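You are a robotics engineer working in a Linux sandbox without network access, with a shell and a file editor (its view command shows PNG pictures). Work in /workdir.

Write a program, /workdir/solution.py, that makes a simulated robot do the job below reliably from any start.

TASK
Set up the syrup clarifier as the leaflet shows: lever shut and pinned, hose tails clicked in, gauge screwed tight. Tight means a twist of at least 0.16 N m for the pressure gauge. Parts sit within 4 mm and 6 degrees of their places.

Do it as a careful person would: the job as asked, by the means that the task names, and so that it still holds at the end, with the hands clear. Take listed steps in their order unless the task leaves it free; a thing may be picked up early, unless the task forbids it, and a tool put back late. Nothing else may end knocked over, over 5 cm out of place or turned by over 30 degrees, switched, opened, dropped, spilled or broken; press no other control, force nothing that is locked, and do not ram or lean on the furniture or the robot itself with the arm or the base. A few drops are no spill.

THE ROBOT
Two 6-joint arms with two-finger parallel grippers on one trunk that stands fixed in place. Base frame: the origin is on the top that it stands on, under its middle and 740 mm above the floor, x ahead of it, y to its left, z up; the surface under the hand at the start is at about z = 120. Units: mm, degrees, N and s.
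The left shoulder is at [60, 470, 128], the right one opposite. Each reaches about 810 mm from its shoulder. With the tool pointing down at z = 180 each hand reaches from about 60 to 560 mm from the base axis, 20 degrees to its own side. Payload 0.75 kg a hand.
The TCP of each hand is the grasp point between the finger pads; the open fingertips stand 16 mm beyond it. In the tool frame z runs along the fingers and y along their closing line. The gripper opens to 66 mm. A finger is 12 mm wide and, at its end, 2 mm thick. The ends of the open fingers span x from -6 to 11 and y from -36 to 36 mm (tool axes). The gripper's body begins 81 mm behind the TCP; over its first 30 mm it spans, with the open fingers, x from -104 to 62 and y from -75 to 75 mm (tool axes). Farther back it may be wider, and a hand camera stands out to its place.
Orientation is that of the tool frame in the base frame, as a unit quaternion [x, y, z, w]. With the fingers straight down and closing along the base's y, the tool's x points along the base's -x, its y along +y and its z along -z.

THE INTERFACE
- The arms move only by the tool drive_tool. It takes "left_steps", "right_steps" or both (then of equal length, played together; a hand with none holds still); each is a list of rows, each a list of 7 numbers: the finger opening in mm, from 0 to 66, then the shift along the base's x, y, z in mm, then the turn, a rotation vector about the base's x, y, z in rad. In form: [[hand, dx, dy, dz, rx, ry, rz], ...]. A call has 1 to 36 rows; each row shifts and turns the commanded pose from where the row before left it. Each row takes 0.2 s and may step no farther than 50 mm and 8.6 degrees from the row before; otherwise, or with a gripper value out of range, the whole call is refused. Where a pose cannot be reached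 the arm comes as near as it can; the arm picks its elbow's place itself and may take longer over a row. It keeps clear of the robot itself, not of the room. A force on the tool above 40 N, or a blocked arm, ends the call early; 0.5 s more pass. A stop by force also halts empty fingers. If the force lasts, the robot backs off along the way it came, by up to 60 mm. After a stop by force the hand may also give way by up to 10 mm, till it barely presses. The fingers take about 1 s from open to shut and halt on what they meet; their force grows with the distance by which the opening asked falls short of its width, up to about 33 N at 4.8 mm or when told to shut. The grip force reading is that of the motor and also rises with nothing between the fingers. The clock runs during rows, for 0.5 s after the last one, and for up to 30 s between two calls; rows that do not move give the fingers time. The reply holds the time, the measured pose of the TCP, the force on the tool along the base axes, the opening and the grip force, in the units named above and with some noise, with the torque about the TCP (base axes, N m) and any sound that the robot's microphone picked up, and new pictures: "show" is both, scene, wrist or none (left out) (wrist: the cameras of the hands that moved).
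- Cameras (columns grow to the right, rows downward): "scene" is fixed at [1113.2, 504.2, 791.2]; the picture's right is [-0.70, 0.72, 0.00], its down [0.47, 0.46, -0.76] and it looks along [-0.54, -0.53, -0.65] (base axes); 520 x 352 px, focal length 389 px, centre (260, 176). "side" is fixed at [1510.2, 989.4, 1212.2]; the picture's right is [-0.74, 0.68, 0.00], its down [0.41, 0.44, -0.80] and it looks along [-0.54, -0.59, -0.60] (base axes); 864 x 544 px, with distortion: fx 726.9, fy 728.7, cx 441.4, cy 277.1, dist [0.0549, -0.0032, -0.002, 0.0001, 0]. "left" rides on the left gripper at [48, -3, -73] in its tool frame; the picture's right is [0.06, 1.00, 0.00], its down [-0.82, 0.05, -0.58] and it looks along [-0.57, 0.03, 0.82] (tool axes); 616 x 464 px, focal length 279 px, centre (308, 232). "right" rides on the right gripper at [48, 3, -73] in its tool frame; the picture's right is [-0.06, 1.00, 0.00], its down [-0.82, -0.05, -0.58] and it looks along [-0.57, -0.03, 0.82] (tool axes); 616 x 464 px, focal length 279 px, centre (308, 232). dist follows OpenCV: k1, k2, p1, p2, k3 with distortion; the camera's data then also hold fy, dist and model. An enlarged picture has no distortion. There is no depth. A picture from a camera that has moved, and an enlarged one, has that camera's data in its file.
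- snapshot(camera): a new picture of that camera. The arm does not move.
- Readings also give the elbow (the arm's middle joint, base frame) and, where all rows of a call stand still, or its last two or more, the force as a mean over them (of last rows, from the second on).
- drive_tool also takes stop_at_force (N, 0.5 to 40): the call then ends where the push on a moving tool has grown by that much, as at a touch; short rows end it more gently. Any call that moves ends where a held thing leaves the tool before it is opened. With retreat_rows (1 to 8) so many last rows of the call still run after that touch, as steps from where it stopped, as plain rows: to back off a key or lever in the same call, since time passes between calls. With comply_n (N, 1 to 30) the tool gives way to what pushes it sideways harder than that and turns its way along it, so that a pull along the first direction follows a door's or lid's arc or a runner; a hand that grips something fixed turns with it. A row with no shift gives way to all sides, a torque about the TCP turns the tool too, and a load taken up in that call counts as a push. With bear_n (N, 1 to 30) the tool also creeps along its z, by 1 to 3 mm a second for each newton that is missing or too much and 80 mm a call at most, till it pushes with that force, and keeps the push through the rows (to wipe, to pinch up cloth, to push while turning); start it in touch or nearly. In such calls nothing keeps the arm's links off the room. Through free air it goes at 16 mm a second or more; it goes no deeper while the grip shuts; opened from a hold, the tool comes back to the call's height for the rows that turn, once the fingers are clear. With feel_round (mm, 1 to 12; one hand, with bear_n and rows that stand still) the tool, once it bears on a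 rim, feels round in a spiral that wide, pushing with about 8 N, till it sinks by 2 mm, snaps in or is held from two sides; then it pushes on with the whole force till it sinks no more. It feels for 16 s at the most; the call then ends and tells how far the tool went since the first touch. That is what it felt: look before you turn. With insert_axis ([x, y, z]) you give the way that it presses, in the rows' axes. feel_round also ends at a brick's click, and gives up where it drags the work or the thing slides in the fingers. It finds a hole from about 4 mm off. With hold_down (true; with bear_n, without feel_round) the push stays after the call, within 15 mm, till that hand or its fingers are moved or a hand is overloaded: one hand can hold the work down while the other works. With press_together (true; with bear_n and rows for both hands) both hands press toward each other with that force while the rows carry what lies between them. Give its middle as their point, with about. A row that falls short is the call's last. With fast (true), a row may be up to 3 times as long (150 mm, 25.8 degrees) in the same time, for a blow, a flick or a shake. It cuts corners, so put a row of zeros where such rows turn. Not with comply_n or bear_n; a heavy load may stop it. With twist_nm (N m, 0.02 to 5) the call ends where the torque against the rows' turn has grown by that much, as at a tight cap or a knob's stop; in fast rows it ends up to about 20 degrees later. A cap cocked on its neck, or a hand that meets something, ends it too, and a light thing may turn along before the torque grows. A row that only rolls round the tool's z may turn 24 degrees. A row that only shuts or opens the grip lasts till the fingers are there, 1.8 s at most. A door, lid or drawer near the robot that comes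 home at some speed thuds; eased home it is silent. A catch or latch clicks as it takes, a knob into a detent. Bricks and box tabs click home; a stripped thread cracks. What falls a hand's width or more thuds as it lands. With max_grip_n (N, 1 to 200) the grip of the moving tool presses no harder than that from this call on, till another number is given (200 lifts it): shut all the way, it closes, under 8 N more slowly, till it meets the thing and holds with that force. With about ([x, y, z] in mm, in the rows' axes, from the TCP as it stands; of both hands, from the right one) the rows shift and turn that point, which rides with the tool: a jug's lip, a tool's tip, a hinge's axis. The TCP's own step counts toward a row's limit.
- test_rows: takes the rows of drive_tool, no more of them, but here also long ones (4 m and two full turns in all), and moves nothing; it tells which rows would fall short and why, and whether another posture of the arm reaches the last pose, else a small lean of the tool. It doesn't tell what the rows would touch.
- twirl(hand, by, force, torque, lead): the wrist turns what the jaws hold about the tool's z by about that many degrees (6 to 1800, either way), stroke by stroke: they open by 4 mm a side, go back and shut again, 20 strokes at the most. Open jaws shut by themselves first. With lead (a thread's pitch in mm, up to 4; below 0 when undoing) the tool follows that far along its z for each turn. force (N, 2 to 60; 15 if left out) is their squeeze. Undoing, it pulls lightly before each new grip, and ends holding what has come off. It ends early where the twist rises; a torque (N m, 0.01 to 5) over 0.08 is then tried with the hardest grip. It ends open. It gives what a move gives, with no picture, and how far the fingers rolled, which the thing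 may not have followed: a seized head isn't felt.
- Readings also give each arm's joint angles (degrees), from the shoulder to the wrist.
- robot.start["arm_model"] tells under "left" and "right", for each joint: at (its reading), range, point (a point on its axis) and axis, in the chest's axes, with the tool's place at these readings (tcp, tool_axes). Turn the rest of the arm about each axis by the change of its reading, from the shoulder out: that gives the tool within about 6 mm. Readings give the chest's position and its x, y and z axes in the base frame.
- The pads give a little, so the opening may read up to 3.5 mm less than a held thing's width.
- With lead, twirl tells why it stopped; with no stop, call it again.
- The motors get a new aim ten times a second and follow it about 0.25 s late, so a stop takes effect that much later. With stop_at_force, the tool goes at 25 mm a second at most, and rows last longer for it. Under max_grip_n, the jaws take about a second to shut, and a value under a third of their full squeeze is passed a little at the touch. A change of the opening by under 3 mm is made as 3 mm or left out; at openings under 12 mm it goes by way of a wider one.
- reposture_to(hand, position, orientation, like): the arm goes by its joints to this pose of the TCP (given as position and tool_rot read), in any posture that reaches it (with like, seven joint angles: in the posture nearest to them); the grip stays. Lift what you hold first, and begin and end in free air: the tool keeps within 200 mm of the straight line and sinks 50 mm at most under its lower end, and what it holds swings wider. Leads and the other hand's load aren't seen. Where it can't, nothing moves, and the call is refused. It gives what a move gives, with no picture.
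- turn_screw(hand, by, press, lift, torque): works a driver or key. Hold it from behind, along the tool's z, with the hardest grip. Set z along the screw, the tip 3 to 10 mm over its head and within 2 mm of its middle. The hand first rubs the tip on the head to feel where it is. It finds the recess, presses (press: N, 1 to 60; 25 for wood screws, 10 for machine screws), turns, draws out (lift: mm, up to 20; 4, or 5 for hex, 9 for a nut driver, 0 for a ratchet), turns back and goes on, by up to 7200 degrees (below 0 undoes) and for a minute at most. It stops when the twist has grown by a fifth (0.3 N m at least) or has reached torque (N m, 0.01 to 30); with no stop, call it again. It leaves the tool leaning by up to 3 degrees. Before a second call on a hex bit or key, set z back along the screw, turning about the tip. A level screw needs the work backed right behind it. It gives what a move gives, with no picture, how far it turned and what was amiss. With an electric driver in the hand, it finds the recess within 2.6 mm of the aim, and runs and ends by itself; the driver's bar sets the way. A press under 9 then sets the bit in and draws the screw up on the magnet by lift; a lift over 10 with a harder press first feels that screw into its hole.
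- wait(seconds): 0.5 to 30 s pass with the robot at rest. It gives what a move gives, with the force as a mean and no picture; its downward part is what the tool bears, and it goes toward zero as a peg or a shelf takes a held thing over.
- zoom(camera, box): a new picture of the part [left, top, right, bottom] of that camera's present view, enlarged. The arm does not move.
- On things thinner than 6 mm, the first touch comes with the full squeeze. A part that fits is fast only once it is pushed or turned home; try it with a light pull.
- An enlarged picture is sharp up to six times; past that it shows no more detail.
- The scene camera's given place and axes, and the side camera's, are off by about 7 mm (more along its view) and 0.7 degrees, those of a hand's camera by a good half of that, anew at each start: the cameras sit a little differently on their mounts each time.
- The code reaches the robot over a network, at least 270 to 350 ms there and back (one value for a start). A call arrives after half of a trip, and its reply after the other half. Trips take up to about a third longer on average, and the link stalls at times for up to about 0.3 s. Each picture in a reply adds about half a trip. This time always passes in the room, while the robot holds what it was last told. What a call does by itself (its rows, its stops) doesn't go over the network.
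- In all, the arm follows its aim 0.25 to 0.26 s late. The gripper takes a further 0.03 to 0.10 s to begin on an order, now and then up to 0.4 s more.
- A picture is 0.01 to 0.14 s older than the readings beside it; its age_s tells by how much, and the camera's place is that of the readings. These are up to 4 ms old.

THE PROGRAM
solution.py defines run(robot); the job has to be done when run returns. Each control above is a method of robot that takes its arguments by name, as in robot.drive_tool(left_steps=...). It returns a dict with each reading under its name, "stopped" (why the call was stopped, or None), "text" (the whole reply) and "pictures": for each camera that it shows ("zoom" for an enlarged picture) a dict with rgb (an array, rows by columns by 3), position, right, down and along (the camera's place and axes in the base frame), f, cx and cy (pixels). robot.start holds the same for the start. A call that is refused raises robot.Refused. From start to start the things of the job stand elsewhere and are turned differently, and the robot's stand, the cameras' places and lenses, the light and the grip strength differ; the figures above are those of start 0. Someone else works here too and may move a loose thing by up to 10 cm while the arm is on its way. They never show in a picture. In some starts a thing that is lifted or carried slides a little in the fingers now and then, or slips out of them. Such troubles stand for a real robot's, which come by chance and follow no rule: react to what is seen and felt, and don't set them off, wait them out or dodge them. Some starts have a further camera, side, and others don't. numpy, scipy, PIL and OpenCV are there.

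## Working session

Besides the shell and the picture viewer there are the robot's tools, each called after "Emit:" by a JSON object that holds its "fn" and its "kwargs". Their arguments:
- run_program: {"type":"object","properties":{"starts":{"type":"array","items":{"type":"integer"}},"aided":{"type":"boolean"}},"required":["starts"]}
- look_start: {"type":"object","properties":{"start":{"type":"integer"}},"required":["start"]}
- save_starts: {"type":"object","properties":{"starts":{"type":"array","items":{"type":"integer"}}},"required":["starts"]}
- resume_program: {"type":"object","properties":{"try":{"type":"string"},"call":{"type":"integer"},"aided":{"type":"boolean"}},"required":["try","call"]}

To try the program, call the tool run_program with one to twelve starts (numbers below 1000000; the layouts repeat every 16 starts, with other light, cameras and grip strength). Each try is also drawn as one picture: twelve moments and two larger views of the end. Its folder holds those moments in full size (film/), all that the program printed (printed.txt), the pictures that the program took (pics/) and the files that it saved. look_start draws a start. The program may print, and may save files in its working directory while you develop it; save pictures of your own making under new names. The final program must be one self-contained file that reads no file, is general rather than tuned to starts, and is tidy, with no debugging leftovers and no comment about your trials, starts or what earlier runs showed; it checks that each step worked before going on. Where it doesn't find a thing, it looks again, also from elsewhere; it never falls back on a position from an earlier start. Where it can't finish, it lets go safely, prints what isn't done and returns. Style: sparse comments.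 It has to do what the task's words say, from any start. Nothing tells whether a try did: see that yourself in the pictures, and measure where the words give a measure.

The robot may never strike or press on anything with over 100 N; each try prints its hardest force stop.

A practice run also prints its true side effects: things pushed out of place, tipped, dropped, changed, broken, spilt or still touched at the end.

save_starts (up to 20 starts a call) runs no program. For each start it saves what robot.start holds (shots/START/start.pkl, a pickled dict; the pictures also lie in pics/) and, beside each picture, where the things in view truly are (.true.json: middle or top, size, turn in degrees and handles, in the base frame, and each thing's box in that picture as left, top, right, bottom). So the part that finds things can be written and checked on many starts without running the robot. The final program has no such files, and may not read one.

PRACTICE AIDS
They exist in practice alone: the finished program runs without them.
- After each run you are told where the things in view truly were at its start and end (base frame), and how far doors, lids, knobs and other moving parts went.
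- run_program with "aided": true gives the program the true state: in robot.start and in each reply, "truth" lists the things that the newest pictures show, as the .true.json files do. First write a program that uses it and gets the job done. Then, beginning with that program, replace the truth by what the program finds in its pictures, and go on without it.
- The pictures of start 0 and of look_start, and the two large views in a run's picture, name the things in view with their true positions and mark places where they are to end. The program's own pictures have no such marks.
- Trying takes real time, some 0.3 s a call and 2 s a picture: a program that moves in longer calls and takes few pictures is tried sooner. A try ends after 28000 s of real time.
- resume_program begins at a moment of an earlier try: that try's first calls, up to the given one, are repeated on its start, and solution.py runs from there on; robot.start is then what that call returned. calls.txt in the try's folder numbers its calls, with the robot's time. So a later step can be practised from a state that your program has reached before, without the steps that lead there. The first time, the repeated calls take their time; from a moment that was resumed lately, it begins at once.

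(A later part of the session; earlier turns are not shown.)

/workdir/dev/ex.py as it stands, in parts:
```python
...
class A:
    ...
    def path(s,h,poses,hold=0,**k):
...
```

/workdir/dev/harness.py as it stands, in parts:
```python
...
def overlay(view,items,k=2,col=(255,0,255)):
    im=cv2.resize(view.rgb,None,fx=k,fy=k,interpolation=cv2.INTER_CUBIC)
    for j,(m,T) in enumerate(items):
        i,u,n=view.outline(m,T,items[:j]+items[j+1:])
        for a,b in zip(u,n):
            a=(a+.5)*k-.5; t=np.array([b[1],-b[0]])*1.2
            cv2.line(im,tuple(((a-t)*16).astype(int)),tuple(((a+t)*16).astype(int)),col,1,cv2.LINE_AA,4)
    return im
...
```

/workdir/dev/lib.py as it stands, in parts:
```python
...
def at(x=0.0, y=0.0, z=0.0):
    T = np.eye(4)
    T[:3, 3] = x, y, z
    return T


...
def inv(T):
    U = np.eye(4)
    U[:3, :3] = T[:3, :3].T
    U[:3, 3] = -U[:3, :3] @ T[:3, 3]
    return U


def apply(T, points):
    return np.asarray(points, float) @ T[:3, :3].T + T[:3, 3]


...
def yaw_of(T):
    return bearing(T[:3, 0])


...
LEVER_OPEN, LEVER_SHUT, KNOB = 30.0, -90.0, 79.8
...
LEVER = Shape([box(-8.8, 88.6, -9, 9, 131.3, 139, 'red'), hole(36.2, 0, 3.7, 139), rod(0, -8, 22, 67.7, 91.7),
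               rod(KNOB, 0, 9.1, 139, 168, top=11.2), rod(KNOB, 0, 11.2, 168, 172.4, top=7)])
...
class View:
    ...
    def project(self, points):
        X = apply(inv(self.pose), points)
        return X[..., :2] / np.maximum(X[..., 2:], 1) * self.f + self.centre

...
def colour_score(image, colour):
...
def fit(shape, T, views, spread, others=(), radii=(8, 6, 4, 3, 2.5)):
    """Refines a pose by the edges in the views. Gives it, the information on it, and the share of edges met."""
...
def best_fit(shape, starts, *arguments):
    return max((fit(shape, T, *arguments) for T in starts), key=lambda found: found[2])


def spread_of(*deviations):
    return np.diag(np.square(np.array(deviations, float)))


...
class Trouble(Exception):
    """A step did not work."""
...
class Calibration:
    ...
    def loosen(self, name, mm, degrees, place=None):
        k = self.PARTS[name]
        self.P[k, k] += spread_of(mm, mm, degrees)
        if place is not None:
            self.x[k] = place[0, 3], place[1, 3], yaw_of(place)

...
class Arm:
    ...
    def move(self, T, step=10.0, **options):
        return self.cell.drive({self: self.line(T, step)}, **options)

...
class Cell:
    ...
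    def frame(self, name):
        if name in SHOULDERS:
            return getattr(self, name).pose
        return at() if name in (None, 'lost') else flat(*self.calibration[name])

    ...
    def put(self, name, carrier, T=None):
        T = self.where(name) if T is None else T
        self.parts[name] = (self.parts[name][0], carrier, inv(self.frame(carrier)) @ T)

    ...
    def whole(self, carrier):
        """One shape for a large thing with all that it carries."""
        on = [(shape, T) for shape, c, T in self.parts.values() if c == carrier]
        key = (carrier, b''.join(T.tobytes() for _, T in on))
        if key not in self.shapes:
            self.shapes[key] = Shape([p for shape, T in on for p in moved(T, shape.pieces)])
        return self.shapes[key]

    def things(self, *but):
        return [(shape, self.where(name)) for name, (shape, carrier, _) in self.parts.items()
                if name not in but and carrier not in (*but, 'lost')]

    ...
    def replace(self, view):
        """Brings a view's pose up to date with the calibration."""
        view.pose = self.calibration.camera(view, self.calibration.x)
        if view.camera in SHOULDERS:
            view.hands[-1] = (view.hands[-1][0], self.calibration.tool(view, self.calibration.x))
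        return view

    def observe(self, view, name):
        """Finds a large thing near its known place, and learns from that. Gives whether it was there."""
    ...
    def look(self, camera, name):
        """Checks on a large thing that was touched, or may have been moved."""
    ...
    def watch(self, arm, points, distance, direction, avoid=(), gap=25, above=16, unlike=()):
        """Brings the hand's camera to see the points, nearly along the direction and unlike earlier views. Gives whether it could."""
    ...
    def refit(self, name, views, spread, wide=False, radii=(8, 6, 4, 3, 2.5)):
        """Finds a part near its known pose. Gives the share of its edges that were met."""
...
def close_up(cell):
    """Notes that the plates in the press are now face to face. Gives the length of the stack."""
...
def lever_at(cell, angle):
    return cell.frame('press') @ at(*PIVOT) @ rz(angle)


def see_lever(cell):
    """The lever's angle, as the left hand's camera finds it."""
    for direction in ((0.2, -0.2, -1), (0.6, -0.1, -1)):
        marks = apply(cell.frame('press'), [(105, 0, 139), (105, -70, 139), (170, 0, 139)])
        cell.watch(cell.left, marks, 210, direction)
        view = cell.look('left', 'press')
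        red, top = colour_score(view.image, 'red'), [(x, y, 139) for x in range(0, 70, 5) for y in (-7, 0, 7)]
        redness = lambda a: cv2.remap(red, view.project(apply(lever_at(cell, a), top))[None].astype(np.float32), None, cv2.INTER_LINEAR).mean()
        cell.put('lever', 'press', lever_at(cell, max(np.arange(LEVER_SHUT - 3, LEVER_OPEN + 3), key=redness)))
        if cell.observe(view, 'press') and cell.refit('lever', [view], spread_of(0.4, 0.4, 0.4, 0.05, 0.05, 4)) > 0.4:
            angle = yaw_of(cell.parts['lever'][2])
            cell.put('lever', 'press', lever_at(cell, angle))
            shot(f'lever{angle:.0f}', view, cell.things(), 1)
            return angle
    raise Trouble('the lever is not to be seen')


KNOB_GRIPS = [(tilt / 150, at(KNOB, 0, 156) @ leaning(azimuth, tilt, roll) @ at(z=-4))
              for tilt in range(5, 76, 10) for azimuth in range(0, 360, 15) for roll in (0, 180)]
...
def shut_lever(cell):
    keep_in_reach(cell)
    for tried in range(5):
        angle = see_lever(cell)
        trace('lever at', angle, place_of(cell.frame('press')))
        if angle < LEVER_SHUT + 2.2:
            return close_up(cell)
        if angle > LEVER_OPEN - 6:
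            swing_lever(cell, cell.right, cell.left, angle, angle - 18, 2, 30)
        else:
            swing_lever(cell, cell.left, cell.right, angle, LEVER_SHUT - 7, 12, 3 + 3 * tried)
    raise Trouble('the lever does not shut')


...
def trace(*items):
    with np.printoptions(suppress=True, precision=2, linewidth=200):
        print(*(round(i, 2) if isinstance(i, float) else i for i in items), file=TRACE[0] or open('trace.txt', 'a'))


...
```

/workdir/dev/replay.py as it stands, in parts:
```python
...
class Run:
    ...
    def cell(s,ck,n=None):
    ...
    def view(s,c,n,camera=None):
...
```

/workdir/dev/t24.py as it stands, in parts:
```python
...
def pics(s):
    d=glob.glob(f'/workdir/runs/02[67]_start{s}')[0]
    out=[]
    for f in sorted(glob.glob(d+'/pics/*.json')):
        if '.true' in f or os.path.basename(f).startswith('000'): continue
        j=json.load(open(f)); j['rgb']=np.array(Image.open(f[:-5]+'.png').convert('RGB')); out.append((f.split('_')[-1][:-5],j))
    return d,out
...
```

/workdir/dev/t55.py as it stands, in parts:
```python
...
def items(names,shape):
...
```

```bash
cd /workdir/dev; cat > t_lev.py <<'E'
from replay import *
r=Run('047_start99')
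ims=[]
for n in (554,556):
    c=r.cell(4,n); v=r.view(c,n)
    c.put('lever','press',lever_at(c,LEVER_SHUT))
    print(LEVER_SHUT,[(k,np.round(T[0,3],1)) for k,(s,ca,T) in c.parts.items() if ca=='press'])
    c.calibration.loosen('press',4,2)
    print(c.observe(v,'press'))
    a=overlay(v,c.things(),1.5)
    close_up(c)
    print([(k,np.round(T[0,3],1)) for k,(s,ca,T) in c.parts.items() if ca=='press'])
    c.calibration.loosen('press',4,2)
    print(c.observe(v,'press'),c.observe(v,'press'))
    print(c.refit('lever',[v],spread_of(0.4, 0.4, 0.4, 0.05, 0.05, 4)))
    ims.append(np.hstack([cv2.resize(v.rgb,None,fx=1.5,fy=1.5,interpolation=cv2.INTER_CUBIC),overlay(v,c.things(),1.5)]))
cv2.imwrite('/workdir/pics/lev.png',np.vstack(ims)[...,::-1])
E
python3 t_lev.py; cat trace.txt 2>/dev/null | tail -20
```

```text
-90.0 [('press', np.float64(0.0)), ('lever', np.float64(104.7)), ('pan', np.float64(36.2)), ('pad 0', np.float64(56.0)), ('pad 1', np.float64(36.0)), ('pad 2', np.float64(22.0)), ('pad 3', np.float64(2.0)), ('frame 4', np.float64(12.0)), ('frame 5', np.float64(46.0)), ('ribbed 6', np.float64(29.0)), ('end 7', np.float64(78.3))]
observe press left False 5.83 0.61 [-0.12  2.08  0.19  0.06  0.05 -1.63]
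True
[('press', np.float64(0.0)), ('lever', np.float64(104.7)), ('pan', np.float64(36.2)), ('pad 0', np.float64(56.0)), ('pad 1', np.float64(36.0)), ('pad 2', np.float64(22.0)), ('pad 3', np.float64(2.0)), ('frame 4', np.float64(12.0)), ('frame 5', np.float64(46.0)), ('ribbed 6', np.float64(29.0)), ('end 7', np.float64(65.0))]
observe press left False 5.82 0.64 [ 0.03  0.42  0.07  0.16  0.02 -0.07]
observe press left False 1.02 0.64 [-0.01  0.05  0.07  0.12  0.02 -0.01]
True True
refit lever 0.79 [ 0.11  0.03  0.07 -0.    0.   -0.05]
0.7941176470588235
-90.0 [('press', np.float64(0.0)), ('lever', np.float64(104.7)), ('pan', np.float64(36.2)), ('pad 0', np.float64(56.0)), ('pad 1', np.float64(36.0)), ('pad 2', np.float64(22.0)), ('pad 3', np.float64(2.0)), ('frame 4', np.float64(12.0)), ('frame 5', np.float64(46.0)), ('ribbed 6', np.float64(29.0)), ('end 7', np.float64(78.3))]
observe press left False 5.94 0.6 [-0.39  1.2  -0.15 -0.09 -0.02 -1.61]
observe press left True 5.94 0.59 [-0.4   1.03 -0.14 -0.15 -0.01 -1.59]
True
[('press', np.float64(0.0)), ('lever', np.float64(104.7)), ('pan', np.float64(36.2)), ('pad 0', np.float64(56.0)), ('pad 1', np.float64(36.0)), ('pad 2', np.float64(22.0)), ('pad 3', np.float64(2.0)), ('frame 4', np.float64(12.0)), ('frame 5', np.float64(46.0)), ('ribbed 6', np.float64(29.0)), ('end 7', np.float64(65.0))]
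observe press left False 5.93 0.64 [ 0.06  0.45 -0.1   0.04 -0.04 -0.07]
observe press left False 1.05 0.65 [-0.02 -0.09 -0.12  0.01 -0.03  0.03]
True True
refit lever 0.83 [-0.1  -0.05  0.09  0.   -0.   -0.09]
0.8297872340425532
```

View /workdir/pics/lev.png

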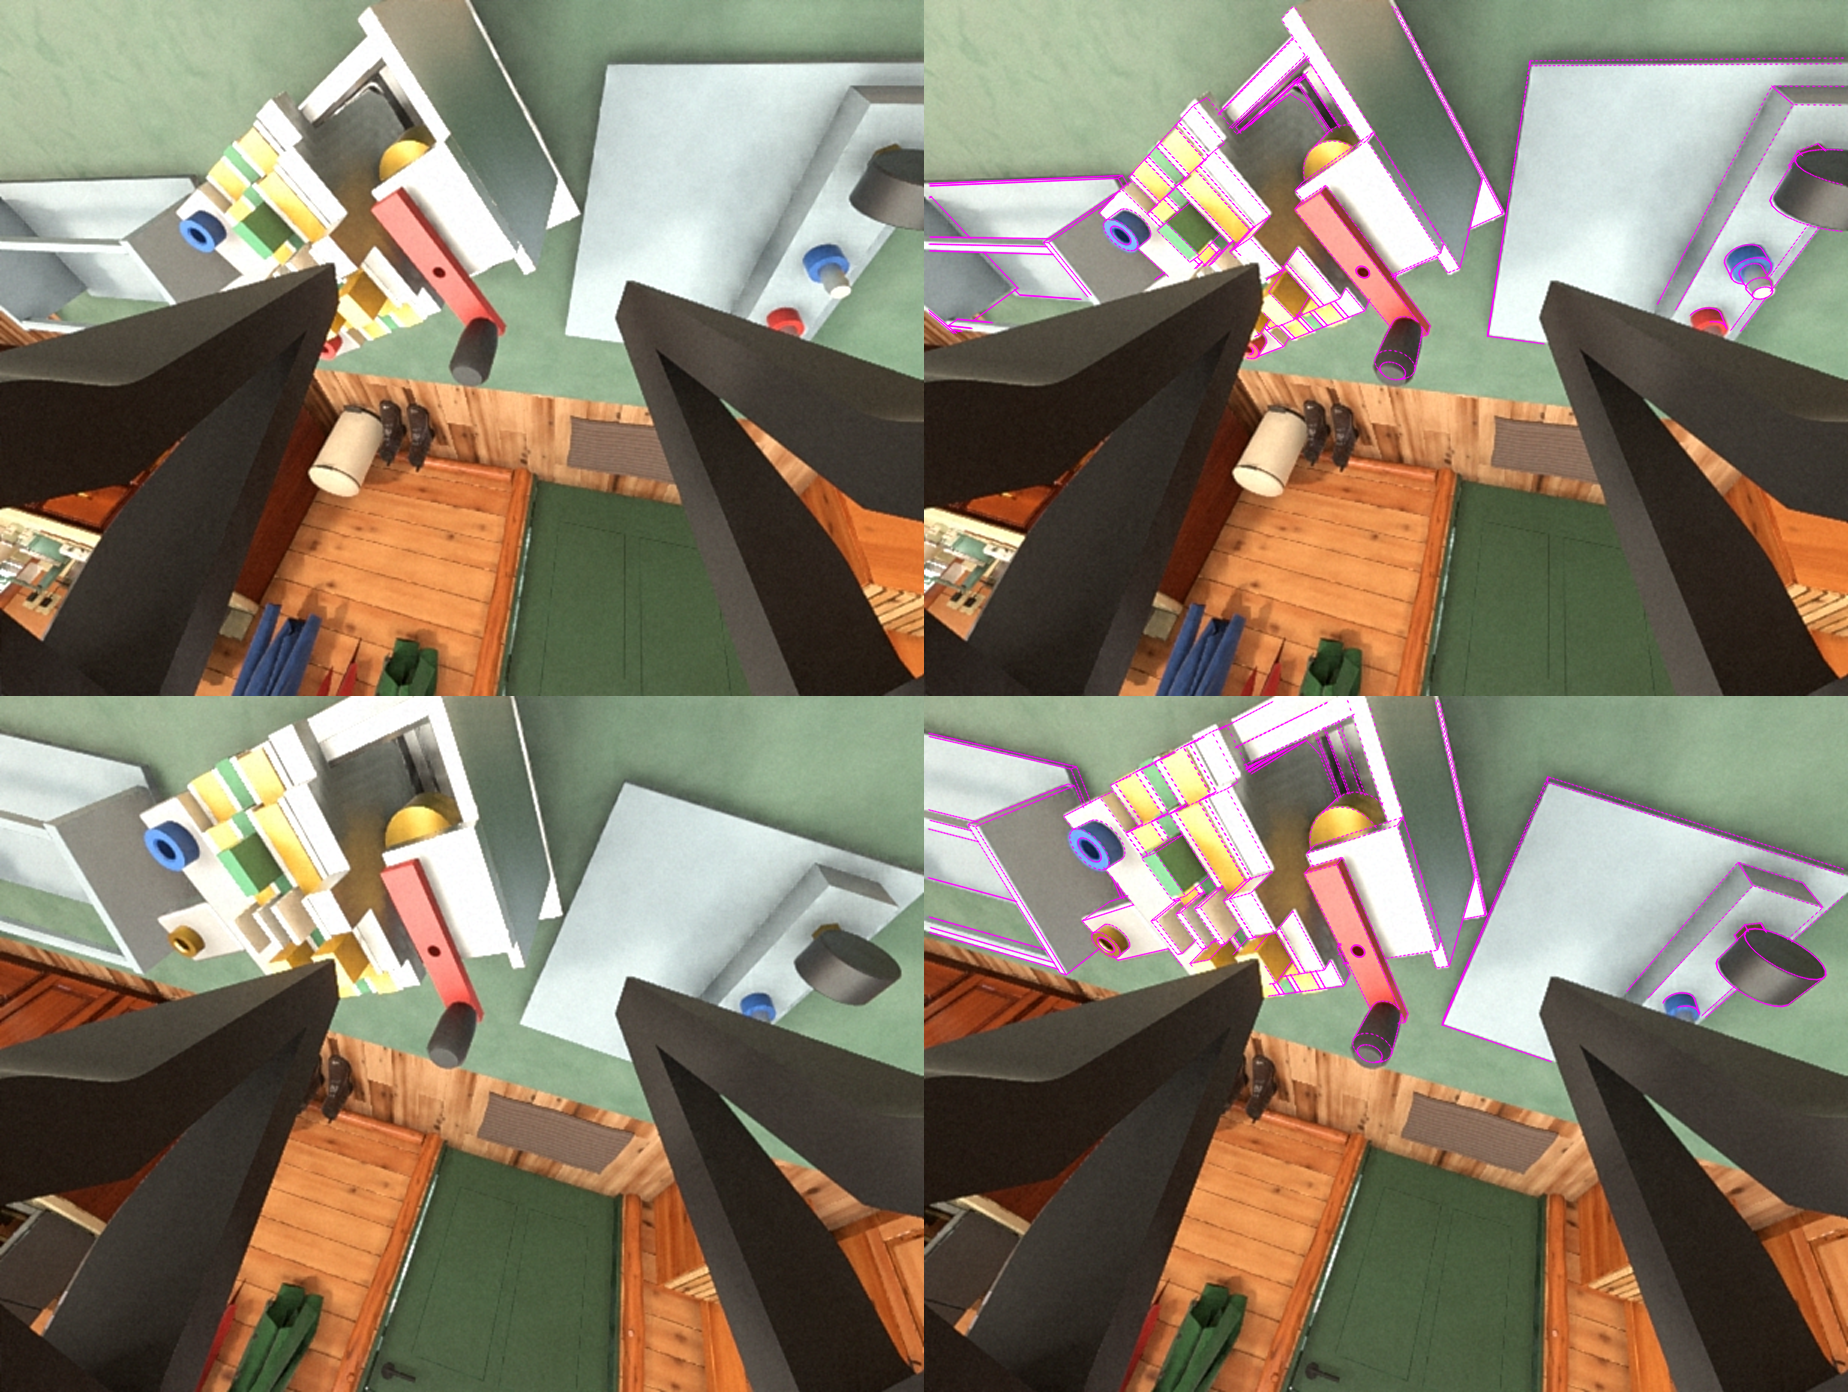

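```bash
cd /workdir/dev; grep -n "def colour_score" -A16 ../src/*.py; cat > t_lev.py <<'E'
from replay import *
import lib
for run,ns in (('047_start99',(554,556,567,569)),):
  r=Run(run)
  for n in ns:
    c=r.cell(4,n); view=r.view(c,n); cell=c
    c.put('lever','press',lever_at(c,LEVER_SHUT)); c.calibration.loosen('press',4,2); c.observe(view,'press')
    red, top = colour_score(view.image, 'red'), [(x, y, 139) for x in range(0, 70, 5) for y in (-7, 0, 7)]
    redness = lambda a: cv2.remap(red, view.project(apply(lever_at(cell, a), top))[None].astype(np.float32), None, cv2.INTER_LINEAR).mean()
    A=np.arange(LEVER_SHUT - 3, LEVER_OPEN + 3)
    R=np.array([redness(a) for a in A]); print(n,A[R.argmax()],np.round(R[::6],2))
E
python3 t_lev.py; grep -n "TROUBLE" -B14 ../runs/047_start71/trace.txt | cut -c1-170 | head -60
```

```text
../src/c_vision.py:74:def colour_score(image, colour):
../src/c_vision.py-75-    r, g, b = np.moveaxis(image, -1, 0)
../src/c_vision.py-76-    total = r + g + b + 30
../src/c_vision.py-77-    score = {'red': lambda: ((r - np.maximum(g, b)) / total - 0.15) / 0.15,
../src/c_vision.py-78-             'blue': lambda: ((b - np.maximum(r, g)) / total - 0.08) / 0.12,
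../src/c_vision.py-79-             'yellow': lambda: ((np.minimum(r, g) - b) / total - 0.1) / 0.1,
../src/c_vision.py-80-             'green': lambda: ((g - np.maximum(r, b)) / total - 0.06) / 0.08,
../src/c_vision.py-81-             'white': lambda: (image.min(-1) / (image.max(-1) + 10) - 0.7) / 0.12 * (total > 360),
../src/c_vision.py-82-             'black': lambda: (110 - image.max(-1)) / 45}[colour]()
../src/c_vision.py-83-    return np.clip(score, 0, 1).astype(np.float32)
../src/c_vision.py-84-
../src/c_vision.py-85-
../src/c_vision.py-86-def edge_scores(image):
../src/c_vision.py-87-    """How clearly an edge of each of twelve directions passes each pixel."""
../src/c_vision.py-88-    gx, gy = (cv2.Sobel(image, cv2.CV_32F, *d) / 4 for d in ((1, 0), (0, 1)))
../src/c_vision.py-89-    a, b, c = (gx * gx).sum(2), (gy * gy).sum(2), (gx * gy).sum(2)
../src/c_vision.py-90-    strength, angle = np.sqrt(a + b), 0.5 * np.arctan2(2 * c, a - b)
observe press left False 5.83 0.61 [-0.12  2.08  0.19  0.06  0.05 -1.63]
554 -85.0 [0.08 0.2  0.23 0.2  0.15 0.12 0.09 0.09 0.08 0.07 0.06 0.06 0.06 0.06 0.05 0.06 0.06 0.05 0.04 0.04 0.04]
observe press left False 5.94 0.6 [-0.39  1.2  -0.15 -0.09 -0.02 -1.61]
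observe press left True 5.94 0.59 [-0.4   1.03 -0.14 -0.15 -0.01 -1.59]
556 -86.0 [0.15 0.28 0.24 0.19 0.11 0.09 0.07 0.06 0.05 0.05 0.02 0.04 0.04 0.04 0.05 0.06 0.06 0.05 0.05 0.05 0.03]
observe press left False 5.77 0.66 [-0.68  0.93  0.12 -0.14  0.2  -1.45]
567 -78.0 [0.04 0.12 0.21 0.21 0.18 0.14 0.13 0.1  0.08 0.08 0.07 0.07 0.07 0.07 0.06 0.05 0.05 0.04 0.05 0.04 0.04]
observe press left True 6.01 0.64 [-0.74  3.61  0.73  0.71  0.21 -1.72]
569 -78.0 [0.1  0.22 0.28 0.25 0.19 0.15 0.13 0.1  0.09 0.08 0.07 0.08 0.07 0.07 0.07 0.06 0.07 0.09 0.09 0.08 0.07]
403-observe press left True 1.0 0.58 [-0.04  0.05 -0.17 -0.    0.1   0.  ]
404-refit lever 0.23 [-0.1   0.02 -0.03 -0.   -0.   -2.22]
405-   travel left False [0.95 0.57 0.83]
406-observe press left False 3.09 0.5 [ 0.38  0.22 -0.18  0.05 -0.01 -0.03]
407-observe press left True 3.09 0.49 [ 0.39  0.31 -0.21  0.1  -0.01 -0.03]
408-observe press scene True 7.96 0.66 [ 0.66  1.   -1.08 -0.07  0.01 -0.03]
409-observe press left False 3.21 0.5 [-0.34 -0.32 -0.18  0.05 -0.01  0.01]
410-observe press left True 3.21 0.49 [-0.34 -0.24 -0.21  0.09 -0.02  0.  ]
411-observe press scene True 7.95 0.64 [ 0.34 -0.78  0.92 -0.09  0.   -0.05]
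412-observe press left False 3.22 0.5 [-0.61 -0.05 -0.18  0.06 -0.01  0.05]
413-observe press left True 3.22 0.49 [-0.61  0.14 -0.2   0.13 -0.01  0.03]
414-observe press scene True 7.95 0.66 [-0.49  0.79 -1.16 -0.06  0.02  0.06]
415-observe press left False 1.27 0.52 [-0.19 -0.31 -0.19  0.06 -0.04 -0.  ]
416-observe press left True 1.27 0.52 [-0.2  -0.28 -0.23  0.07 -0.05 -0.  ]
417:TROUBLE shutting the lever Trouble('the lever is not to be seen') 532 
```

```bash
cd /workdir; sed -n 95,238p src/c_vision.py
```

```text
        scores.append(e - 0.7 * cv2.GaussianBlur(e, (0, 0), 6))
    return scores


def direction_bin(nx, ny):
    return np.round(np.arctan2(ny, nx) / (np.pi / 12)).astype(int) % 12


def some(indices, count):
    return np.random.RandomState(0).permutation(indices)[:count]


def search(shape, view, region, stances, cell=2.0, count=1):
    """The likeliest poses in the region (x0, x1, y0, y1) of the table, by edges and colours."""
    eye = view.pose[:3, 3] - (np.mean(region[:2]), np.mean(region[2:]), 0)
    marks = {}
    for p in shape.pieces:
        if p.colour:
            corners = np.r_[p.low, p.high]
            marks.setdefault(p.colour, []).extend(0.5 * (corners[::1 + len(corners) // 9] + corners.mean(0)))
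    pad, pitch = int(max(norm(apply(T, shape.skin)[:, :2]).max() for T in stances[:4]) / cell) + 16, 4 * cell
    xs, ys = (np.arange(a - pad * cell, b + pad * cell, cell) for a, b in (region[:2], region[2:]))
    nx, ny = len(xs) - 2 * pad, len(ys) - 2 * pad
    maps = {}

    def layer(z, kind):
        if (z, kind) not in maps:
            image = view.level(z, xs, ys)
            if isinstance(kind, str):
                maps[z, kind] = cv2.blur(colour_score(image, kind), (3, 3))
            else:
                maps.update({(z, k): e for k, e in enumerate(edge_scores(image))})
        return maps[z, kind]

    found = []
    for T in stances:
        i = some(shape.visible(apply(inv(T), eye)), 250)
        points, along = apply(T, shape.points[i]), shape.along[i] @ T[:3, :3].T
        along = along - (points - eye) * along[:, 2:] / (points - eye)[:, 2:]
        groups = [(points, direction_bin(along[:, 0], -along[:, 1]), 3.0 / len(i))]
        groups += [(apply(T, m), [c] * len(m), 1.0 / len(m) / len(marks)) for c, m in marks.items()]
        score = np.zeros((nx, ny), np.float32)
        for points, kinds, weight in groups:
            zs = pitch * np.round(points[:, 2:] / pitch)
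            cells = np.round((points + (points - eye) * (zs - points[:, 2:]) / (points - eye)[:, 2:]) / cell).astype(int)
            part = np.zeros_like(score)
            for (i, j, _), z, kind in zip(np.clip(cells + pad, 0, 2 * pad), zs[:, 0], kinds):
                part += layer(z, kind)[i:i + nx, j:j + ny]
            score += weight * part
        i, j = np.unravel_index(score.argmax(), score.shape)
        found.append((float(score[i, j]), at(xs[i + pad], ys[j + pad]) @ T))
    best = []
    for score, T in sorted(found, key=lambda f: -f[0]):
        if len(best) < count and all(norm(untwist(inv(U) @ T)) > 20 for _, U in best):
            best.append((score, T))
    return best


def align(shape, T, view, spread, others=(), reach=40, count=3):
    """First matches in one view: outlines of poses drawn from the spread are slid over the picture."""
    i, u, normal = view.outline(shape, T, others)
    if len(i) < 12:
        return [T]
    k = some(len(i), 300)
    points, u, bins = shape.points[i[k]], u[k], direction_bin(normal[k, 0], normal[k, 1])
    maps, matches = [np.pad(e, reach + 80) for e in edge_scores(view.image)], []
    for x in np.random.RandomState(0).multivariate_normal(np.zeros(6), spread, 48) * np.linspace(0, 1, 48)[:, None] ** 0.5:
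        v = view.project(apply(T @ twist(x), points))
        v = np.clip(v + (u - v).mean(0), -79, view.size + 78)
        score = sum(maps[b][y:y + 2 * reach + 1, x:x + 2 * reach + 1] for (x, y), b in zip(v.round().astype(int) + 80, bins))
        y, x = np.unravel_index(score.argmax(), score.shape)
        matches.append((score[y, x], v + (x - reach, y - reach)))
    chosen, poses, prior = [], [], np.linalg.inv(spread)
    for _, v in sorted(matches, key=lambda m: -m[0]):
        if len(chosen) < count and all(norm(v - w).mean() > 7 for w in chosen):
            chosen.append(v)
            U = T
            for _ in range(4):
                miss = (v - view.project(apply(U, points))).T.ravel()
                J = np.concatenate([view.slopes(U, points, np.tile(e, (len(points), 1))) for e in np.eye(2)])
                U = U @ twist(np.linalg.solve(J.T @ J / len(J) + prior, J.T @ miss / len(J) - prior @ untwist(inv(T) @ U)))
            poses.append(U)
    return poses


def slide(shape, poses, views, span, step=1.25, others=()):
    """Shifts each pose through a cube to where it best meets the edges in all views. Gives the results, best first."""
    grid = np.mgrid[-span:span + 0.1:step, -span:span + 0.1:step, -span:span + 0.1:step].reshape(3, -1).T
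    middle, layers = np.mean([apply(T, shape.middle) for T in poses], 0), []
    grid = grid[grid[:, 2] + middle[2] > -5]
    for view in views:
        shifts = np.round(view.project(middle + grid) - view.project(middle)).astype(int)
        reach = min(np.abs(shifts).max(), 90)
        layers.append((view, [np.pad(e, reach + 80) for e in edge_scores(view.image)], reach, np.clip(shifts + reach, 0, 2 * reach)))
    found = []
    for T in poses:
        total = np.where(grid[:, 2] + apply(T, shape.skin)[:, 2].min() > -3, 0.0, -9.0)
        for view, maps, reach, shifts in layers:
            _, u, normal = view.outline(shape, T, others)
            k = some(len(u), 160)
            corners = zip(u[k].round().astype(int) + 80, direction_bin(normal[k, 0], normal[k, 1]))
            if len(k) > 12:
                total += sum(maps[b][y:y + 2 * reach + 1, x:x + 2 * reach + 1] for (x, y), b in corners)[shifts[:, 1], shifts[:, 0]] / len(k)
        found.append((total.max(), at(*grid[total.argmax()]) @ T))
    return [T for _, T in sorted(found, key=lambda f: -f[0])]


def fit(shape, T, views, spread, others=(), radii=(8, 6, 4, 3, 2.5)):
    """Refines a pose by the edges in the views. Gives it, the information on it, and the share of edges met."""
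    start, prior = T, np.linalg.inv(spread)
    for radius in radii:
        rows = []
        for view in views:
            i, u, normal = view.outline(shape, T, others)
            if len(i):
                rows.append(np.c_[view.slopes(T, shape.points[i], normal), np.stack(view.edges(u, normal, radius), 1)])
        if sum(map(len, rows)) < 12:
            return start, np.zeros((6, 6)), 0.0
        rows = np.concatenate(rows)
        J, miss, weight = rows[:, :6], rows[:, 6], rows[:, 7] / radius ** 2 * 2
        x, sofar = np.zeros(6), untwist(inv(start) @ T)
        for _ in range(5):
            w = weight / (1 + ((miss - J @ x) / (0.3 * radius)) ** 2) ** 2
            information = J.T @ (J * w[:, None])
            x = np.linalg.solve(information + prior, J.T @ (w * miss) - prior @ sofar)
        T = T @ twist(x)
    return T, information, float(np.mean((np.abs(miss - J @ x) < 0.4 * radii[-1]) & (weight > 0)))


def best_fit(shape, starts, *arguments):
    return max((fit(shape, T, *arguments) for T in starts), key=lambda found: found[2])


def spread_of(*deviations):
    return np.diag(np.square(np.array(deviations, float)))


def pivoted(spread, point):
    """The same spread, with its turns about the point."""
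    J = np.eye(6)
    J[:3, 3:] = np.radians(np.cross(np.eye(3), point))
    return J @ spread @ J.T
```

```bash
cd /workdir/dev; cat > e1.py <<'E'
from edit import *
p='/workdir/src/j_lever.py'
s=open(p).read()
a=s.index('def see_lever(cell):'); b=s.index('KNOB_GRIPS =')
s=s[:a]+'''def read_lever(cell, view):
    """The lever's angle against the press in one view, or None."""
    P, others = cell.frame('press'), cell.things('lever')
    U, _, share = fit(cell.whole('press'), P, [cell.replace(view)], spread_of(3, 3, 3, 0.5, 0.5, 1), cell.things('press'), (12, 8, 5, 4, 3))
    shift = P @ inv(U)
    view.pose, view.hands = shift @ view.pose, [(hand, shift @ T) for hand, T in view.hands]
    starts = [lever_at(cell, a) for a in np.arange(LEVER_SHUT, LEVER_OPEN + 1, 4)]
    T, _, near = best_fit(LEVER, starts, [view], spread_of(0.4, 0.4, 0.4, 0.05, 0.05, 4), others)
    trace('read lever', share, near, yaw_of(inv(P) @ T))
    return yaw_of(inv(P) @ T) if share > 0.45 and near > 0.5 else None


def see_lever(cell):
    """The lever's angle, as the left hand's camera finds it."""
    for direction in ((0.2, -0.2, -1), (0.6, -0.1, -1), (0.3, -0.7, -1)):
        marks = apply(cell.frame('press'), [(105, 0, 139), (105, -70, 139), (170, 0, 139)])
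        cell.watch(cell.left, marks, 210, direction)
        angle = read_lever(cell, cell.look('left', 'press'))
        if angle is not None:
            cell.put('lever', 'press', lever_at(cell, angle))
            return angle
    raise Trouble('the lever is not to be seen')


'''+s[b:]
s=s.replace('''    cell.put('lever', 'press', lever_at(cell, angle))
    helper.move(at(z=45)''','''    cell.put('lever', 'press', lever_at(cell, angle))
    if angle < LEVER_SHUT + 15:
        close_up(cell)
    helper.move(at(z=45)''')
open(p,'w').write(s)
E
python3 e1.py; python3 build.py; cat > t_lev.py <<'E'
from replay import *
import lib,sys,time
from multiprocessing import Pool
def one(run):
    out=[]
    r=Run(run); L=open(r.d+'/trace.txt').read().split('\n')
    d4=[int(l.split()[-2]) for l in L if l.startswith('DONE 4')]
    d5=[int(l.split()[-2]) for l in L if l.startswith('DONE 5')] or [max(r.pics)]
    if not d4: return ''
    was=[l.split()[2] for l in L if l.startswith('lever at')]
    log=[]; lib.trace=lambda *a: log.append(a)
    for n in sorted(r.pics):
        if d4[0]<n<=d5[0] and r.pics[n][0][0]=='left':
            c=r.cell(4,n); v=r.view(c,n); t=time.time()
            late=n>d4[0]+45
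            if late: c.put('lever','press',lever_at(c,-92.5)); close_up(c)
            for _ in range(2): c.calibration.loosen('press',4,2); c.observe(v,'press')
            t=time.time(); a=read_lever(c,v); out.append('%d:%s/%.2f/%.2f(%.1fs)'%(n,None if a is None else round(a,1),log[-1][1],log[-1][2],time.time()-t))
    return f'{run} {was} '+' '.join(out)
runs=sorted(os.path.basename(d) for d in glob.glob('/workdir/runs/047_*')+glob.glob('/workdir/runs/036_*'))
with Pool(4) as p:
    for o in p.imap(one,runs): print(o)
E
nproc; time python3 t_lev.py 2>&1 | grep -v "^observe"
```

```text
2
036_start60 ['29.74', '15.07', '-89.79'] 435:30.1/0.79/0.71(3.4s) 463:15.0/0.67/0.78(3.8s) 503:-90.5/0.67/0.79(3.9s)
036_start61 ['29.86', '15.8', '-90.09'] 474:29.9/0.75/0.79(3.1s) 500:16.2/0.69/0.76(4.5s) 532:-90.4/0.69/0.84(4.1s)
036_start62 ['29.71', '13.91', '-90.01'] 458:29.8/0.77/0.73(3.3s) 486:13.8/0.66/0.74(3.9s) 524:-90.6/0.67/0.79(4.1s) 526:-90.4/0.74/0.81(4.0s)
036_start63 ['29.57', '15.1', '-90.31'] 536:29.9/0.81/0.74(3.1s) 566:15.3/0.68/0.74(4.5s) 604:-90.7/0.71/0.75(4.0s)
036_start64 ['29.83', '12.99', '-90.03'] 465:29.9/0.79/0.74(4.3s) 489:12.9/0.62/0.75(4.0s) 527:-90.3/0.71/0.88(4.0s)
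036_start65 ['29.82', '14.25', '-90.11'] 461:29.9/0.78/0.81(4.2s) 493:13.8/0.68/0.69(3.8s) 531:-90.0/0.70/0.77(4.4s)
036_start66 ['30.18', '16.85', '-89.66'] 489:30.0/0.80/0.73(3.5s) 523:16.8/0.69/0.79(3.7s) 563:-89.6/0.73/0.83(4.4s)
036_start67 ['29.63', '14.25', '-90.05'] 495:29.7/0.76/0.61(3.7s) 525:14.5/0.68/0.68(3.7s) 563:-90.3/0.69/0.80(3.4s)
036_start68 ['30.04', '19.06', '-89.98'] 447:30.0/0.77/0.73(4.3s) 471:18.9/0.66/0.78(4.0s) 505:-90.4/0.69/0.79(4.1s)
036_start69 ['29.82', '12.72', '-90.13'] 527:29.9/0.85/0.76(4.1s) 555:12.9/0.74/0.76(3.9s) 593:-90.5/0.72/0.79(3.7s)
036_start73 ['30.07', '16.23', '-89.84'] 476:30.0/0.81/0.75(3.7s) 504:16.2/0.73/0.82(3.9s) 544:-90.1/0.71/0.82(3.5s)
036_start75 ['29.97', '13.12', '-90.03'] 486:29.9/0.85/0.75(3.8s) 512:13.2/0.73/0.80(4.0s) 550:-90.3/0.73/0.81(4.0s)
047_start70 ['29.89', '16.7', '-90.14'] 468:29.9/0.85/0.74(3.5s) 498:16.8/0.75/0.76(3.8s) 536:-90.1/0.73/0.83(3.8s)
047_start71 ['29.89', '18.34', '-89.3'] 459:29.8/0.79/0.77(4.0s) 487:18.5/0.68/0.79(4.5s) 527:-89.5/0.71/0.78(4.4s) 529:-89.5/0.64/0.83(4.0s) 540:-89.5/0.70/0.80(4.0s)
047_start72 ['29.88', '17.57', '-90.1'] 480:30.0/0.81/0.78(3.8s) 508:17.7/0.70/0.75(3.7s) 544:-90.2/0.72/0.80(3.5s)
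047_start74 ['29.97', '16.82', '-89.57'] 455:29.9/0.73/0.73(3.9s) 485:16.8/0.66/0.82(3.3s) 527:-89.5/0.66/0.81(4.2s) 529:-89.8/0.71/0.84(4.1s)
047_start76 ['29.78', '12.31', '-89.95'] 454:29.9/0.82/0.72(3.6s) 482:12.3/0.69/0.78(4.5s) 516:-90.2/0.70/0.83(3.1s)
047_start77 ['29.81', '16.64', '-90.08'] 439:29.9/0.79/0.76(4.2s) 476:16.8/0.71/0.77(3.2s) 514:-90.8/0.76/0.82(3.8s)
047_start78 ['29.85', '13.29', '-89.96'] 468:29.8/0.80/0.77(3.7s) 498:13.3/0.68/0.78(3.8s) 540:-90.1/0.70/0.78(4.0s)
047_start79 ['29.76', '14.23', '-90.33'] 479:29.9/0.73/0.71(3.4s) 507:14.3/0.69/0.74(4.5s) 545:-90.6/0.68/0.78(3.9s)
047_start84 ['29.93', '15.19', '-89.49'] 483:29.9/0.77/0.76(3.5s) 515:15.4/0.66/0.82(3.8s) 553:-89.8/0.66/0.78(3.8s) 558:-89.6/0.75/0.84(2.8s)
047_start88 ['29.7', '17.9', '-90.05'] 485:29.6/0.81/0.74(3.7s) 515:18.0/0.68/0.83(3.5s) 555:-90.1/0.69/0.81(3.9s)
047_start91 ['29.72', '13.9', '-90.12'] 462:29.8/0.79/0.70(4.2s) 486:14.0/0.66/0.73(4.0s) 522:-90.3/0.65/0.79(2.0s)
047_start99 ['29.87', '17.68'] 488:29.9/0.80/0.76(4.1s) 516:17.7/0.68/0.80(3.3s) 554:-90.5/0.68/0.81(1.3s) 556:-90.4/0.69/0.82(1.3s) 567:-90.4/0.69/0.82(1.1s) 569:-90.7/0.70/0.80(1.3s) 577:-90.5/0.68/0.79(1.3s) 582:-90.3/0.72/0.83(1.3s)
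real	3m3.986s
user	5m54.820s
sys	0m2.638s
```

```bash
cd /workdir; sed -n '/DONE 6/,/DONE 8/p' runs/047_start84/trace.txt | grep -E "push|  in |seated|TROUBLE|^plan|DONE" | cut -c1-190; cat src/d_arms.py | sed -n 60,203p
```

```text
DONE 6 pinning the lever 607 1154.7
plan red 0.72 tilts 60.0 60.0 grip [ 7.31  2.66 33.53] [-0.81 -0.3  -0.5 ] to [526.91 -38.24 141.8 ]
plan red 0.72 tilts 60.0 60.0 grip [ 7.31  2.66 33.53] [-0.81 -0.3  -0.5 ] to [526.91 -38.24 141.8 ]
TROUBLE clicking the red tail in Trouble('the red is not where it should be') 611 
plan red 0.72 tilts 31.22 60.0 grip [-7.66  1.35 33.53] [ 0.85 -0.15 -0.5 ] to [526.18 -38.54 141.8 ]
  in [-0.51 -0.24 -8.66] 0.88
  push 6 [-3.16 -0.49  0.84  0.05 -0.15 -0.09] [ 8.5 -9.9  2.9] []
  push 11 [-3.37 -0.45  0.84  0.5  -0.11 -0.43] [ 7.5 -7.8  5.7] []
  push 16 [-3.13 -0.34  0.41  0.64 -0.31 -0.26] [ 2.4 -2.7  8.9] []
  push 20 [-3.13 -0.34  0.41  0.69 -0.29 -0.35] [-0.2 -0.5 14.8] []
  push 24 [-3.18 -0.32  0.5   0.82 -0.35 -0.26] [ 2.5 -3.8 19.4] []
  push 28 [-3.3  -0.23  0.5   1.07 -0.37 -0.48] [ 4.5 -3.9 23.4] []
  push 31 [-3.28 -0.27  0.62  0.98 -0.41 -0.52] [ 0.3 -0.6 26.2] []
  push 34 [-3.32 -0.2   0.49  1.16 -0.34 -0.43] [ 5.  -4.2 27.7] []
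seated red [ 0.41  0.33  0.96  1.57 -0.29 -0.57] []
TROUBLE clicking the red tail in Trouble('the red tail has not clicked in') 677 
plan red 1.14 tilts 60.0 60.0 grip [-7.66  1.35 33.53] [ 0.85 -0.15 -0.5 ] to [526.17 -38.46 141.8 ]
  in [ 0.57 -0.06 -7.1 ] 0.84
  push 6 [-1.49  0.7   1.26 -0.38  0.13 -0.09] [  8.9 -11.9   5.3] []
  push 11 [-1.71  0.71  0.98 -0.83 -0.01  0.05] [ 4.7 -5.4  9. ] []
  push 16 [-1.41  0.95  0.27 -0.81 -0.07 -0.21] [ 8.7 -9.5 10.4] ['snap']
seated red [-0.15  0.03  0.01  0.57 -0.05 -0.04] ['snap']
DONE 7 clicking the red tail in 721 1384.5
plan blue 0.26 tilts 50.0 50.0 grip [ 6.18 -0.   34.75] [-0.77  0.   -0.64] to [431.23 -70.89 141.8 ]
plan blue 0.26 tilts 50.0 50.0 grip [ 6.18 -0.   34.75] [-0.77  0.   -0.64] to [431.23 -70.89 141.8 ]
  in [ 0.2   0.28 -7.27] 1.3
  push 6 [ 3.96 -0.07  0.81 -0.29 -0.13 -0.42] [  7.5 -10.8   4. ] []
  push 11 [ 3.95 -0.05  0.8  -0.25 -0.11 -0.33] [ 5.4 -8.3  7.9] []
  push 16 [ 3.99 -0.16  0.5  -0.29 -0.02 -0.3 ] [ 1.1 -2.  13.5] []
  push 20 [ 3.92 -0.22  0.6  -0.32  0.13 -0.24] [ 2.4 -2.7 14.5] []
  push 24 [ 3.76 -0.44  0.6  -0.37  0.22 -0.21] [ 1.3 -2.8 19.7] []
  push 28 [ 3.84 -0.5   0.6  -0.37  0.22 -0.21] [ 4.2 -3.9 24.8] []
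  push 31 [ 3.7  -0.48  0.56 -0.35  0.3  -0.38] [ 1.9 -3.3 24.8] []
  push 34 [ 3.55 -0.59  0.49 -0.47  0.3  -0.6 ] [-0.1  0.3 26.1] []
seated blue [-0.06 -0.37  1.07 -0.34 -0.12  0.24] []
TROUBLE clicking the blue tail in Trouble('the blue tail has not clicked in') 767 
plan blue 0.56 tilts 50.0 50.0 grip [ 6.08  1.07 34.75] [-0.75 -0.13 -0.64] to [430.88 -70.91 141.8 ]
  in [ 0.67 -0.06 -5.49] 1.16
  push 6 [ 3.81  0.25  1.13  0.22  0.18 -0.23] [  7.5 -11.    3. ] []
  push 11 [ 3.66  0.11  0.87  0.02  0.28 -0.47] [ 2.2 -3.5  4.7] []
  push 16 [ 3.92  0.28  0.5   0.16  0.26 -0.53] [ 2.7 -3.9  8.7] []
  push 20 [ 3.97  0.2   0.53  0.1   0.4  -0.12] [ 3.  -3.7 14. ] []
  push 24 [ 4.07  0.2   0.51  0.01  0.2  -0.29] [-0.7 -1.5 18. ] []
  push 28 [ 4.24  0.06  0.54 -0.06  0.21 -0.43] [ 3.5 -5.1 23.9] []
  push 31 [ 4.11  0.01  0.64 -0.06  0.21 -0.43] [-0.4  1.2 24.3] []
  push 34 [ 4.25 -0.04  0.45  0.15  0.19 -0.35] [ 2.4 -2.5 26.4] []
seated blue [ 0.07 -0.09  0.95 -0.06 -0.33 -0.67] []
TROUBLE clicking the blue tail in Trouble('the blue tail has not clicked in') 817 
plan blue 0.57 tilts 50.0 50.0 grip [ 6.18 -0.   34.75] [-0.77  0.   -0.64] to [431.11 -70.69 141.8 ]
  in [ 0.45 -0.22 -6.13] 0.55
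  push 6 [ 5.03 -0.35  0.89 -0.09  0.24 -0.52] [  7.5 -12.7   5.9] []
  push 11 [ 5.08 -0.38  0.97 -0.02  0.33 -0.27] [ 1.7 -2.8  5.6] []
  push 16 [ 5.19 -0.59  0.87 -0.03  0.33 -0.27] [ 3.8 -7.  10.4] []
  push 20 [ 5.25 -0.47  0.54  0.13  0.24 -0.07] [ 1.6 -0.5 14.9] []
  push 24 [ 5.28 -0.53  0.5  -0.09  0.24 -0.51] [ 3.2 -3.4 19.5] []
  push 28 [ 5.09 -0.65  0.43 -0.12  0.28 -0.23] [ 1.  -2.1 21.8] []
  push 31 [ 5.16 -0.69  0.39 -0.05  0.26 -0.42] [ 3.5 -3.2 24.4] []
  push 34 [ 6.03 -0.57 -4.07 -0.11 -0.4  -0.33] [ 0.5 -1.4 22.3] []
seated blue [ 0.09 -0.28  0.94 -0.44  0.01  0.53] []
TROUBLE clicking the blue tail in Trouble('the blue tail has not clicked in') 869 
plan blue 0.58 tilts 50.0 50.0 grip [ 6.08 -1.07 34.75] [-0.75  0.13 -0.64] to [429.75 -69.82 141.8 ]
  in [ 0.31  0.02 -7.07] 0.51
  push 6 [ 4.6  -1.23  1.42 -0.47  0.27 -0.56] [  8.2 -12.7   5.9] []
  push 11 [ 4.7  -1.2   1.45 -0.37  0.31 -0.59] [ 4.2 -5.3  5.6] []
  push 16 [ 4.73 -1.24  1.28 -0.23  0.36 -0.53] [ 3.  -2.9 13.3] []
  push 20 [ 4.68 -1.28  1.28 -0.26  0.45 -0.5 ] [ 0.8 -3.1 12.7] []
  push 24 [ 4.68 -1.42  1.29 -0.26  0.45 -0.5 ] [ 0.8 -0.6 18.9] []
  push 28 [ 4.7  -1.5   1.32 -0.13  0.39 -0.56] [ 2.7 -4.4 21.9] []
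  push 31 [ 4.74 -1.53  1.28 -0.23  0.36 -0.53] [ 2.3 -2.1 25.6] []
  push 34 [ 4.67 -1.61  1.12 -0.25  0.4  -0.24] [ 0.   0.1 24.9] []
seated blue [-0.03 -0.22  0.96 -0.69  0.09 -0.55] []
TROUBLE clicking the blue tail in Trouble('the blue tail has not clicked in') 920 
plan blue 0.58 tilts 50.0 50.0 grip [ 6.18 -0.   34.75] [-0.77  0.   -0.64] to [429.74 -69.76 141.8 ]
  in [ 0.22  0.25 -8.22] 0.46
  push 6 [ 0.67 -0.51 -1.03 -0.04 -0.53  0.09] [-1.6  2.7  5.4] []
  push 11 [ 1.1  -0.14 -1.85  0.04 -0.78  0.01] [ 6.1 -7.6 12.8] ['snap']
seated blue [-0.03 -0.16 -0.03 -0.51  0.44 -0.1 ] ['snap']
DONE 8 clicking the blue tail in 965 1834.3
    def camera(self, view, x):
        base = self.tool(view, x) @ self.mounts[view.camera] if view.camera in SHOULDERS else view.given
        return base @ twist(x[self.PARTS[view.camera + ' camera']])

    def seen(self, view, name, x):
        return inv(self.camera(view, x)) @ (self.tool(view, x) if name == 'fingers' else flat(*x[self.PARTS[name]]))

    def loosen(self, name, mm, degrees, place=None):
        k = self.PARTS[name]
        self.P[k, k] += spread_of(mm, mm, degrees)
        if place is not None:
            self.x[k] = place[0, 3], place[1, 3], yaw_of(place)

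    def slopes(self, view, name):
        back = inv(self.seen(view, name, self.x))
        return np.array([untwist(back @ self.seen(view, name, self.x + e)) for e in np.eye(39) * 0.01]).T / 0.01

    def spread(self, view, name):
        J = self.slopes(view, name)
        return J @ self.P @ J.T + spread_of(0.5, 0.5, 0.5, 0.15, 0.15, 0.15)

    def update(self, view, name, seen, information):
        """Takes in a pose seen from a camera; a large surprise means that the thing was moved."""
        noise = np.linalg.inv(information + 1e-4 * np.eye(6)) + spread_of(0.45, 0.45, 0.45, 0.13, 0.13, 0.1)
        J, miss = self.slopes(view, name), untwist(inv(self.seen(view, name, self.x)) @ seen)
        surprise = lambda: miss @ np.linalg.solve(J @ self.P @ J.T + noise, miss)
        if surprise() > 25 and name != 'fingers':
            self.loosen(name, 3, 1)
        if surprise() > 60:
            return False
        start = self.x
        for _ in range(2):
            J, miss = self.slopes(view, name), untwist(inv(self.seen(view, name, self.x)) @ seen)
            gain = self.P @ J.T @ np.linalg.inv(J @ self.P @ J.T + noise)
            self.x = start + gain @ (miss + J @ (self.x - start))
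        rest = np.eye(39) - gain @ J
        self.P = rest @ self.P @ rest.T + gain @ noise @ gain.T
        return True


def read_pose(readings, side):
    T = at(*readings[side + '_position'])
    T[:3, :3] = Rotation.from_quat(readings[side + '_tool_rot']).as_matrix()
    return T


class Arm:
    """One arm, in true poses: it allows for the joints' offsets, play and sag."""

    def __init__(self, cell, side):
        self.cell, self.side = cell, side
        self.command, self.opening, self.load, self.held = at(), 66.0, None, 0.0
        self.halt()

    @property
    def joints(self):
        return inverse(self.side, read_pose(self.cell.readings, self.side)) + self.cell.calibration[self.side]

    @property
    def pose(self):
        return forward(self.side, self.joints)

    @property
    def width(self):
        return self.cell.readings[self.side + '_width']

    @property
    def force(self):
        return np.array(self.cell.readings[self.side + '_ft_force'])

    def radial(self, point):
        return bearing(np.asarray(point)[:2] - SHOULDERS[self.side][:2])

    def elbow_room(self, T, obstacles, limit):
        q = inverse(self.side, T)
        gap = clearance(UPPER_ARM_SHAPE, upper_arm(self.side, q), obstacles, limit)
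        return clearance(FOREARM_SHAPE, forearm(self.side, q), obstacles, gap)

    def step(self, q):
        self.play = np.clip(self.play + (q - self.aim) / 0.15, -1, 1)
        self.aim = q
        out = norm((apply(forward(self.side, q), (0, 0, -110)) - SHOULDERS[self.side])[:2]) / 600
        play = np.array([0.12, 0.2 + 0.6 * out, 0.3, 0.2, 0.2, 0.2])
        sag = np.array([0, 1.5 * out - 0.15, 0.45, 0, 0, 0])
        T = forward(self.side, q - self.cell.calibration[self.side] + play * self.play - sag + self.trim)
        step = np.r_[T[:3, 3] - self.command[:3, 3], np.radians(untwist(T @ inv(self.command))[3:])]
        self.command = T
        return step

    def lead(self, force, point=PINCH):
        """How far the command has to lie beyond the joints for that point of the tool to push with this force."""
        here = apply(forward(self.side, self.aim), point)
        torque = [(apply(forward(self.side, self.aim + e), point) - here) @ force for e in np.eye(6) * 0.01]
        return np.clip(np.degrees(np.array(torque) / np.radians(0.01) / 1000 / STIFFNESS), -5, 5)

    def halt(self):
        self.aim, self.play, self.trim, self.adrift = self.joints, np.zeros(6), np.zeros(6), True
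        self.step(self.aim)

    def anchor(self):
        """Rows are relative and a stop shifts their base; in free air this makes the command known again."""
        self.cell.call('reposture_to', hand=self.side, position=self.command[:3, 3].tolist(),
                       orientation=Rotation.from_matrix(self.command[:3, :3]).as_quat().tolist())
        self.adrift = False

    def line(self, T, step=10.0, start=None):
        start = forward(self.side, self.aim) if start is None else start
        x = untwist(inv(start) @ T)
        n = int(max(norm(x[:3]), norm(x[3:]) * 5) / step) + 1
        return [inverse(self.side, start @ twist(x * (i + 1) / n)) for i in range(n)]

    def sweep(self, corners, step=28.0):
        """Joint waypoints through the corners, slower at both ends."""
        fine = np.concatenate([np.linspace(a, b, 16)[1:] for a, b in zip(corners, corners[1:])])
        fine = np.r_[corners[:1], fine]
        poses = [forward(self.side, q) for q in fine]
        steps = [untwist(inv(a) @ b) for a, b in zip(poses, poses[1:])]
        way = np.r_[0, np.cumsum([max(norm(x[:3]), norm(x[3:]) * 4.5) + 1e-6 for x in steps])]
        weights = np.ones(int(way[-1] / step) + 2)
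        weights[[0, -1]] = 0.5
        marks = np.cumsum(weights) / weights.sum() * way[-1]
        return list(np.stack([np.interp(marks, way, fine[:, j]) for j in range(6)], 1))

    def move(self, T, step=10.0, **options):
        return self.cell.drive({self: self.line(T, step)}, **options)

    def settle(self, T, point=PINCH, within=0.8, tries=4):
        """Trims the command till the given point of the tool lies where the pose T puts it."""
        goal = inverse(self.side, T)
        for _ in range(tries):
            miss = goal - self.joints
            if norm(apply(T, point) - apply(self.pose, point)) < within and np.abs(miss).max() < 1.0:
                break
            way = np.where(np.abs(miss) > (0.04, 0.15, 0.15, 0.15, 0.15, 0.15), np.sign(miss), self.play)
            self.trim += np.clip(0.8 * miss, -3, 3)
            self.aim, self.play = goal, way
            self.cell.drive({self: [goal]})
        return norm(apply(T, point) - apply(self.pose, point))

    def grip(self, opening, **options):
        self.cell.grip({self: opening}, **options)
        return self.width
```

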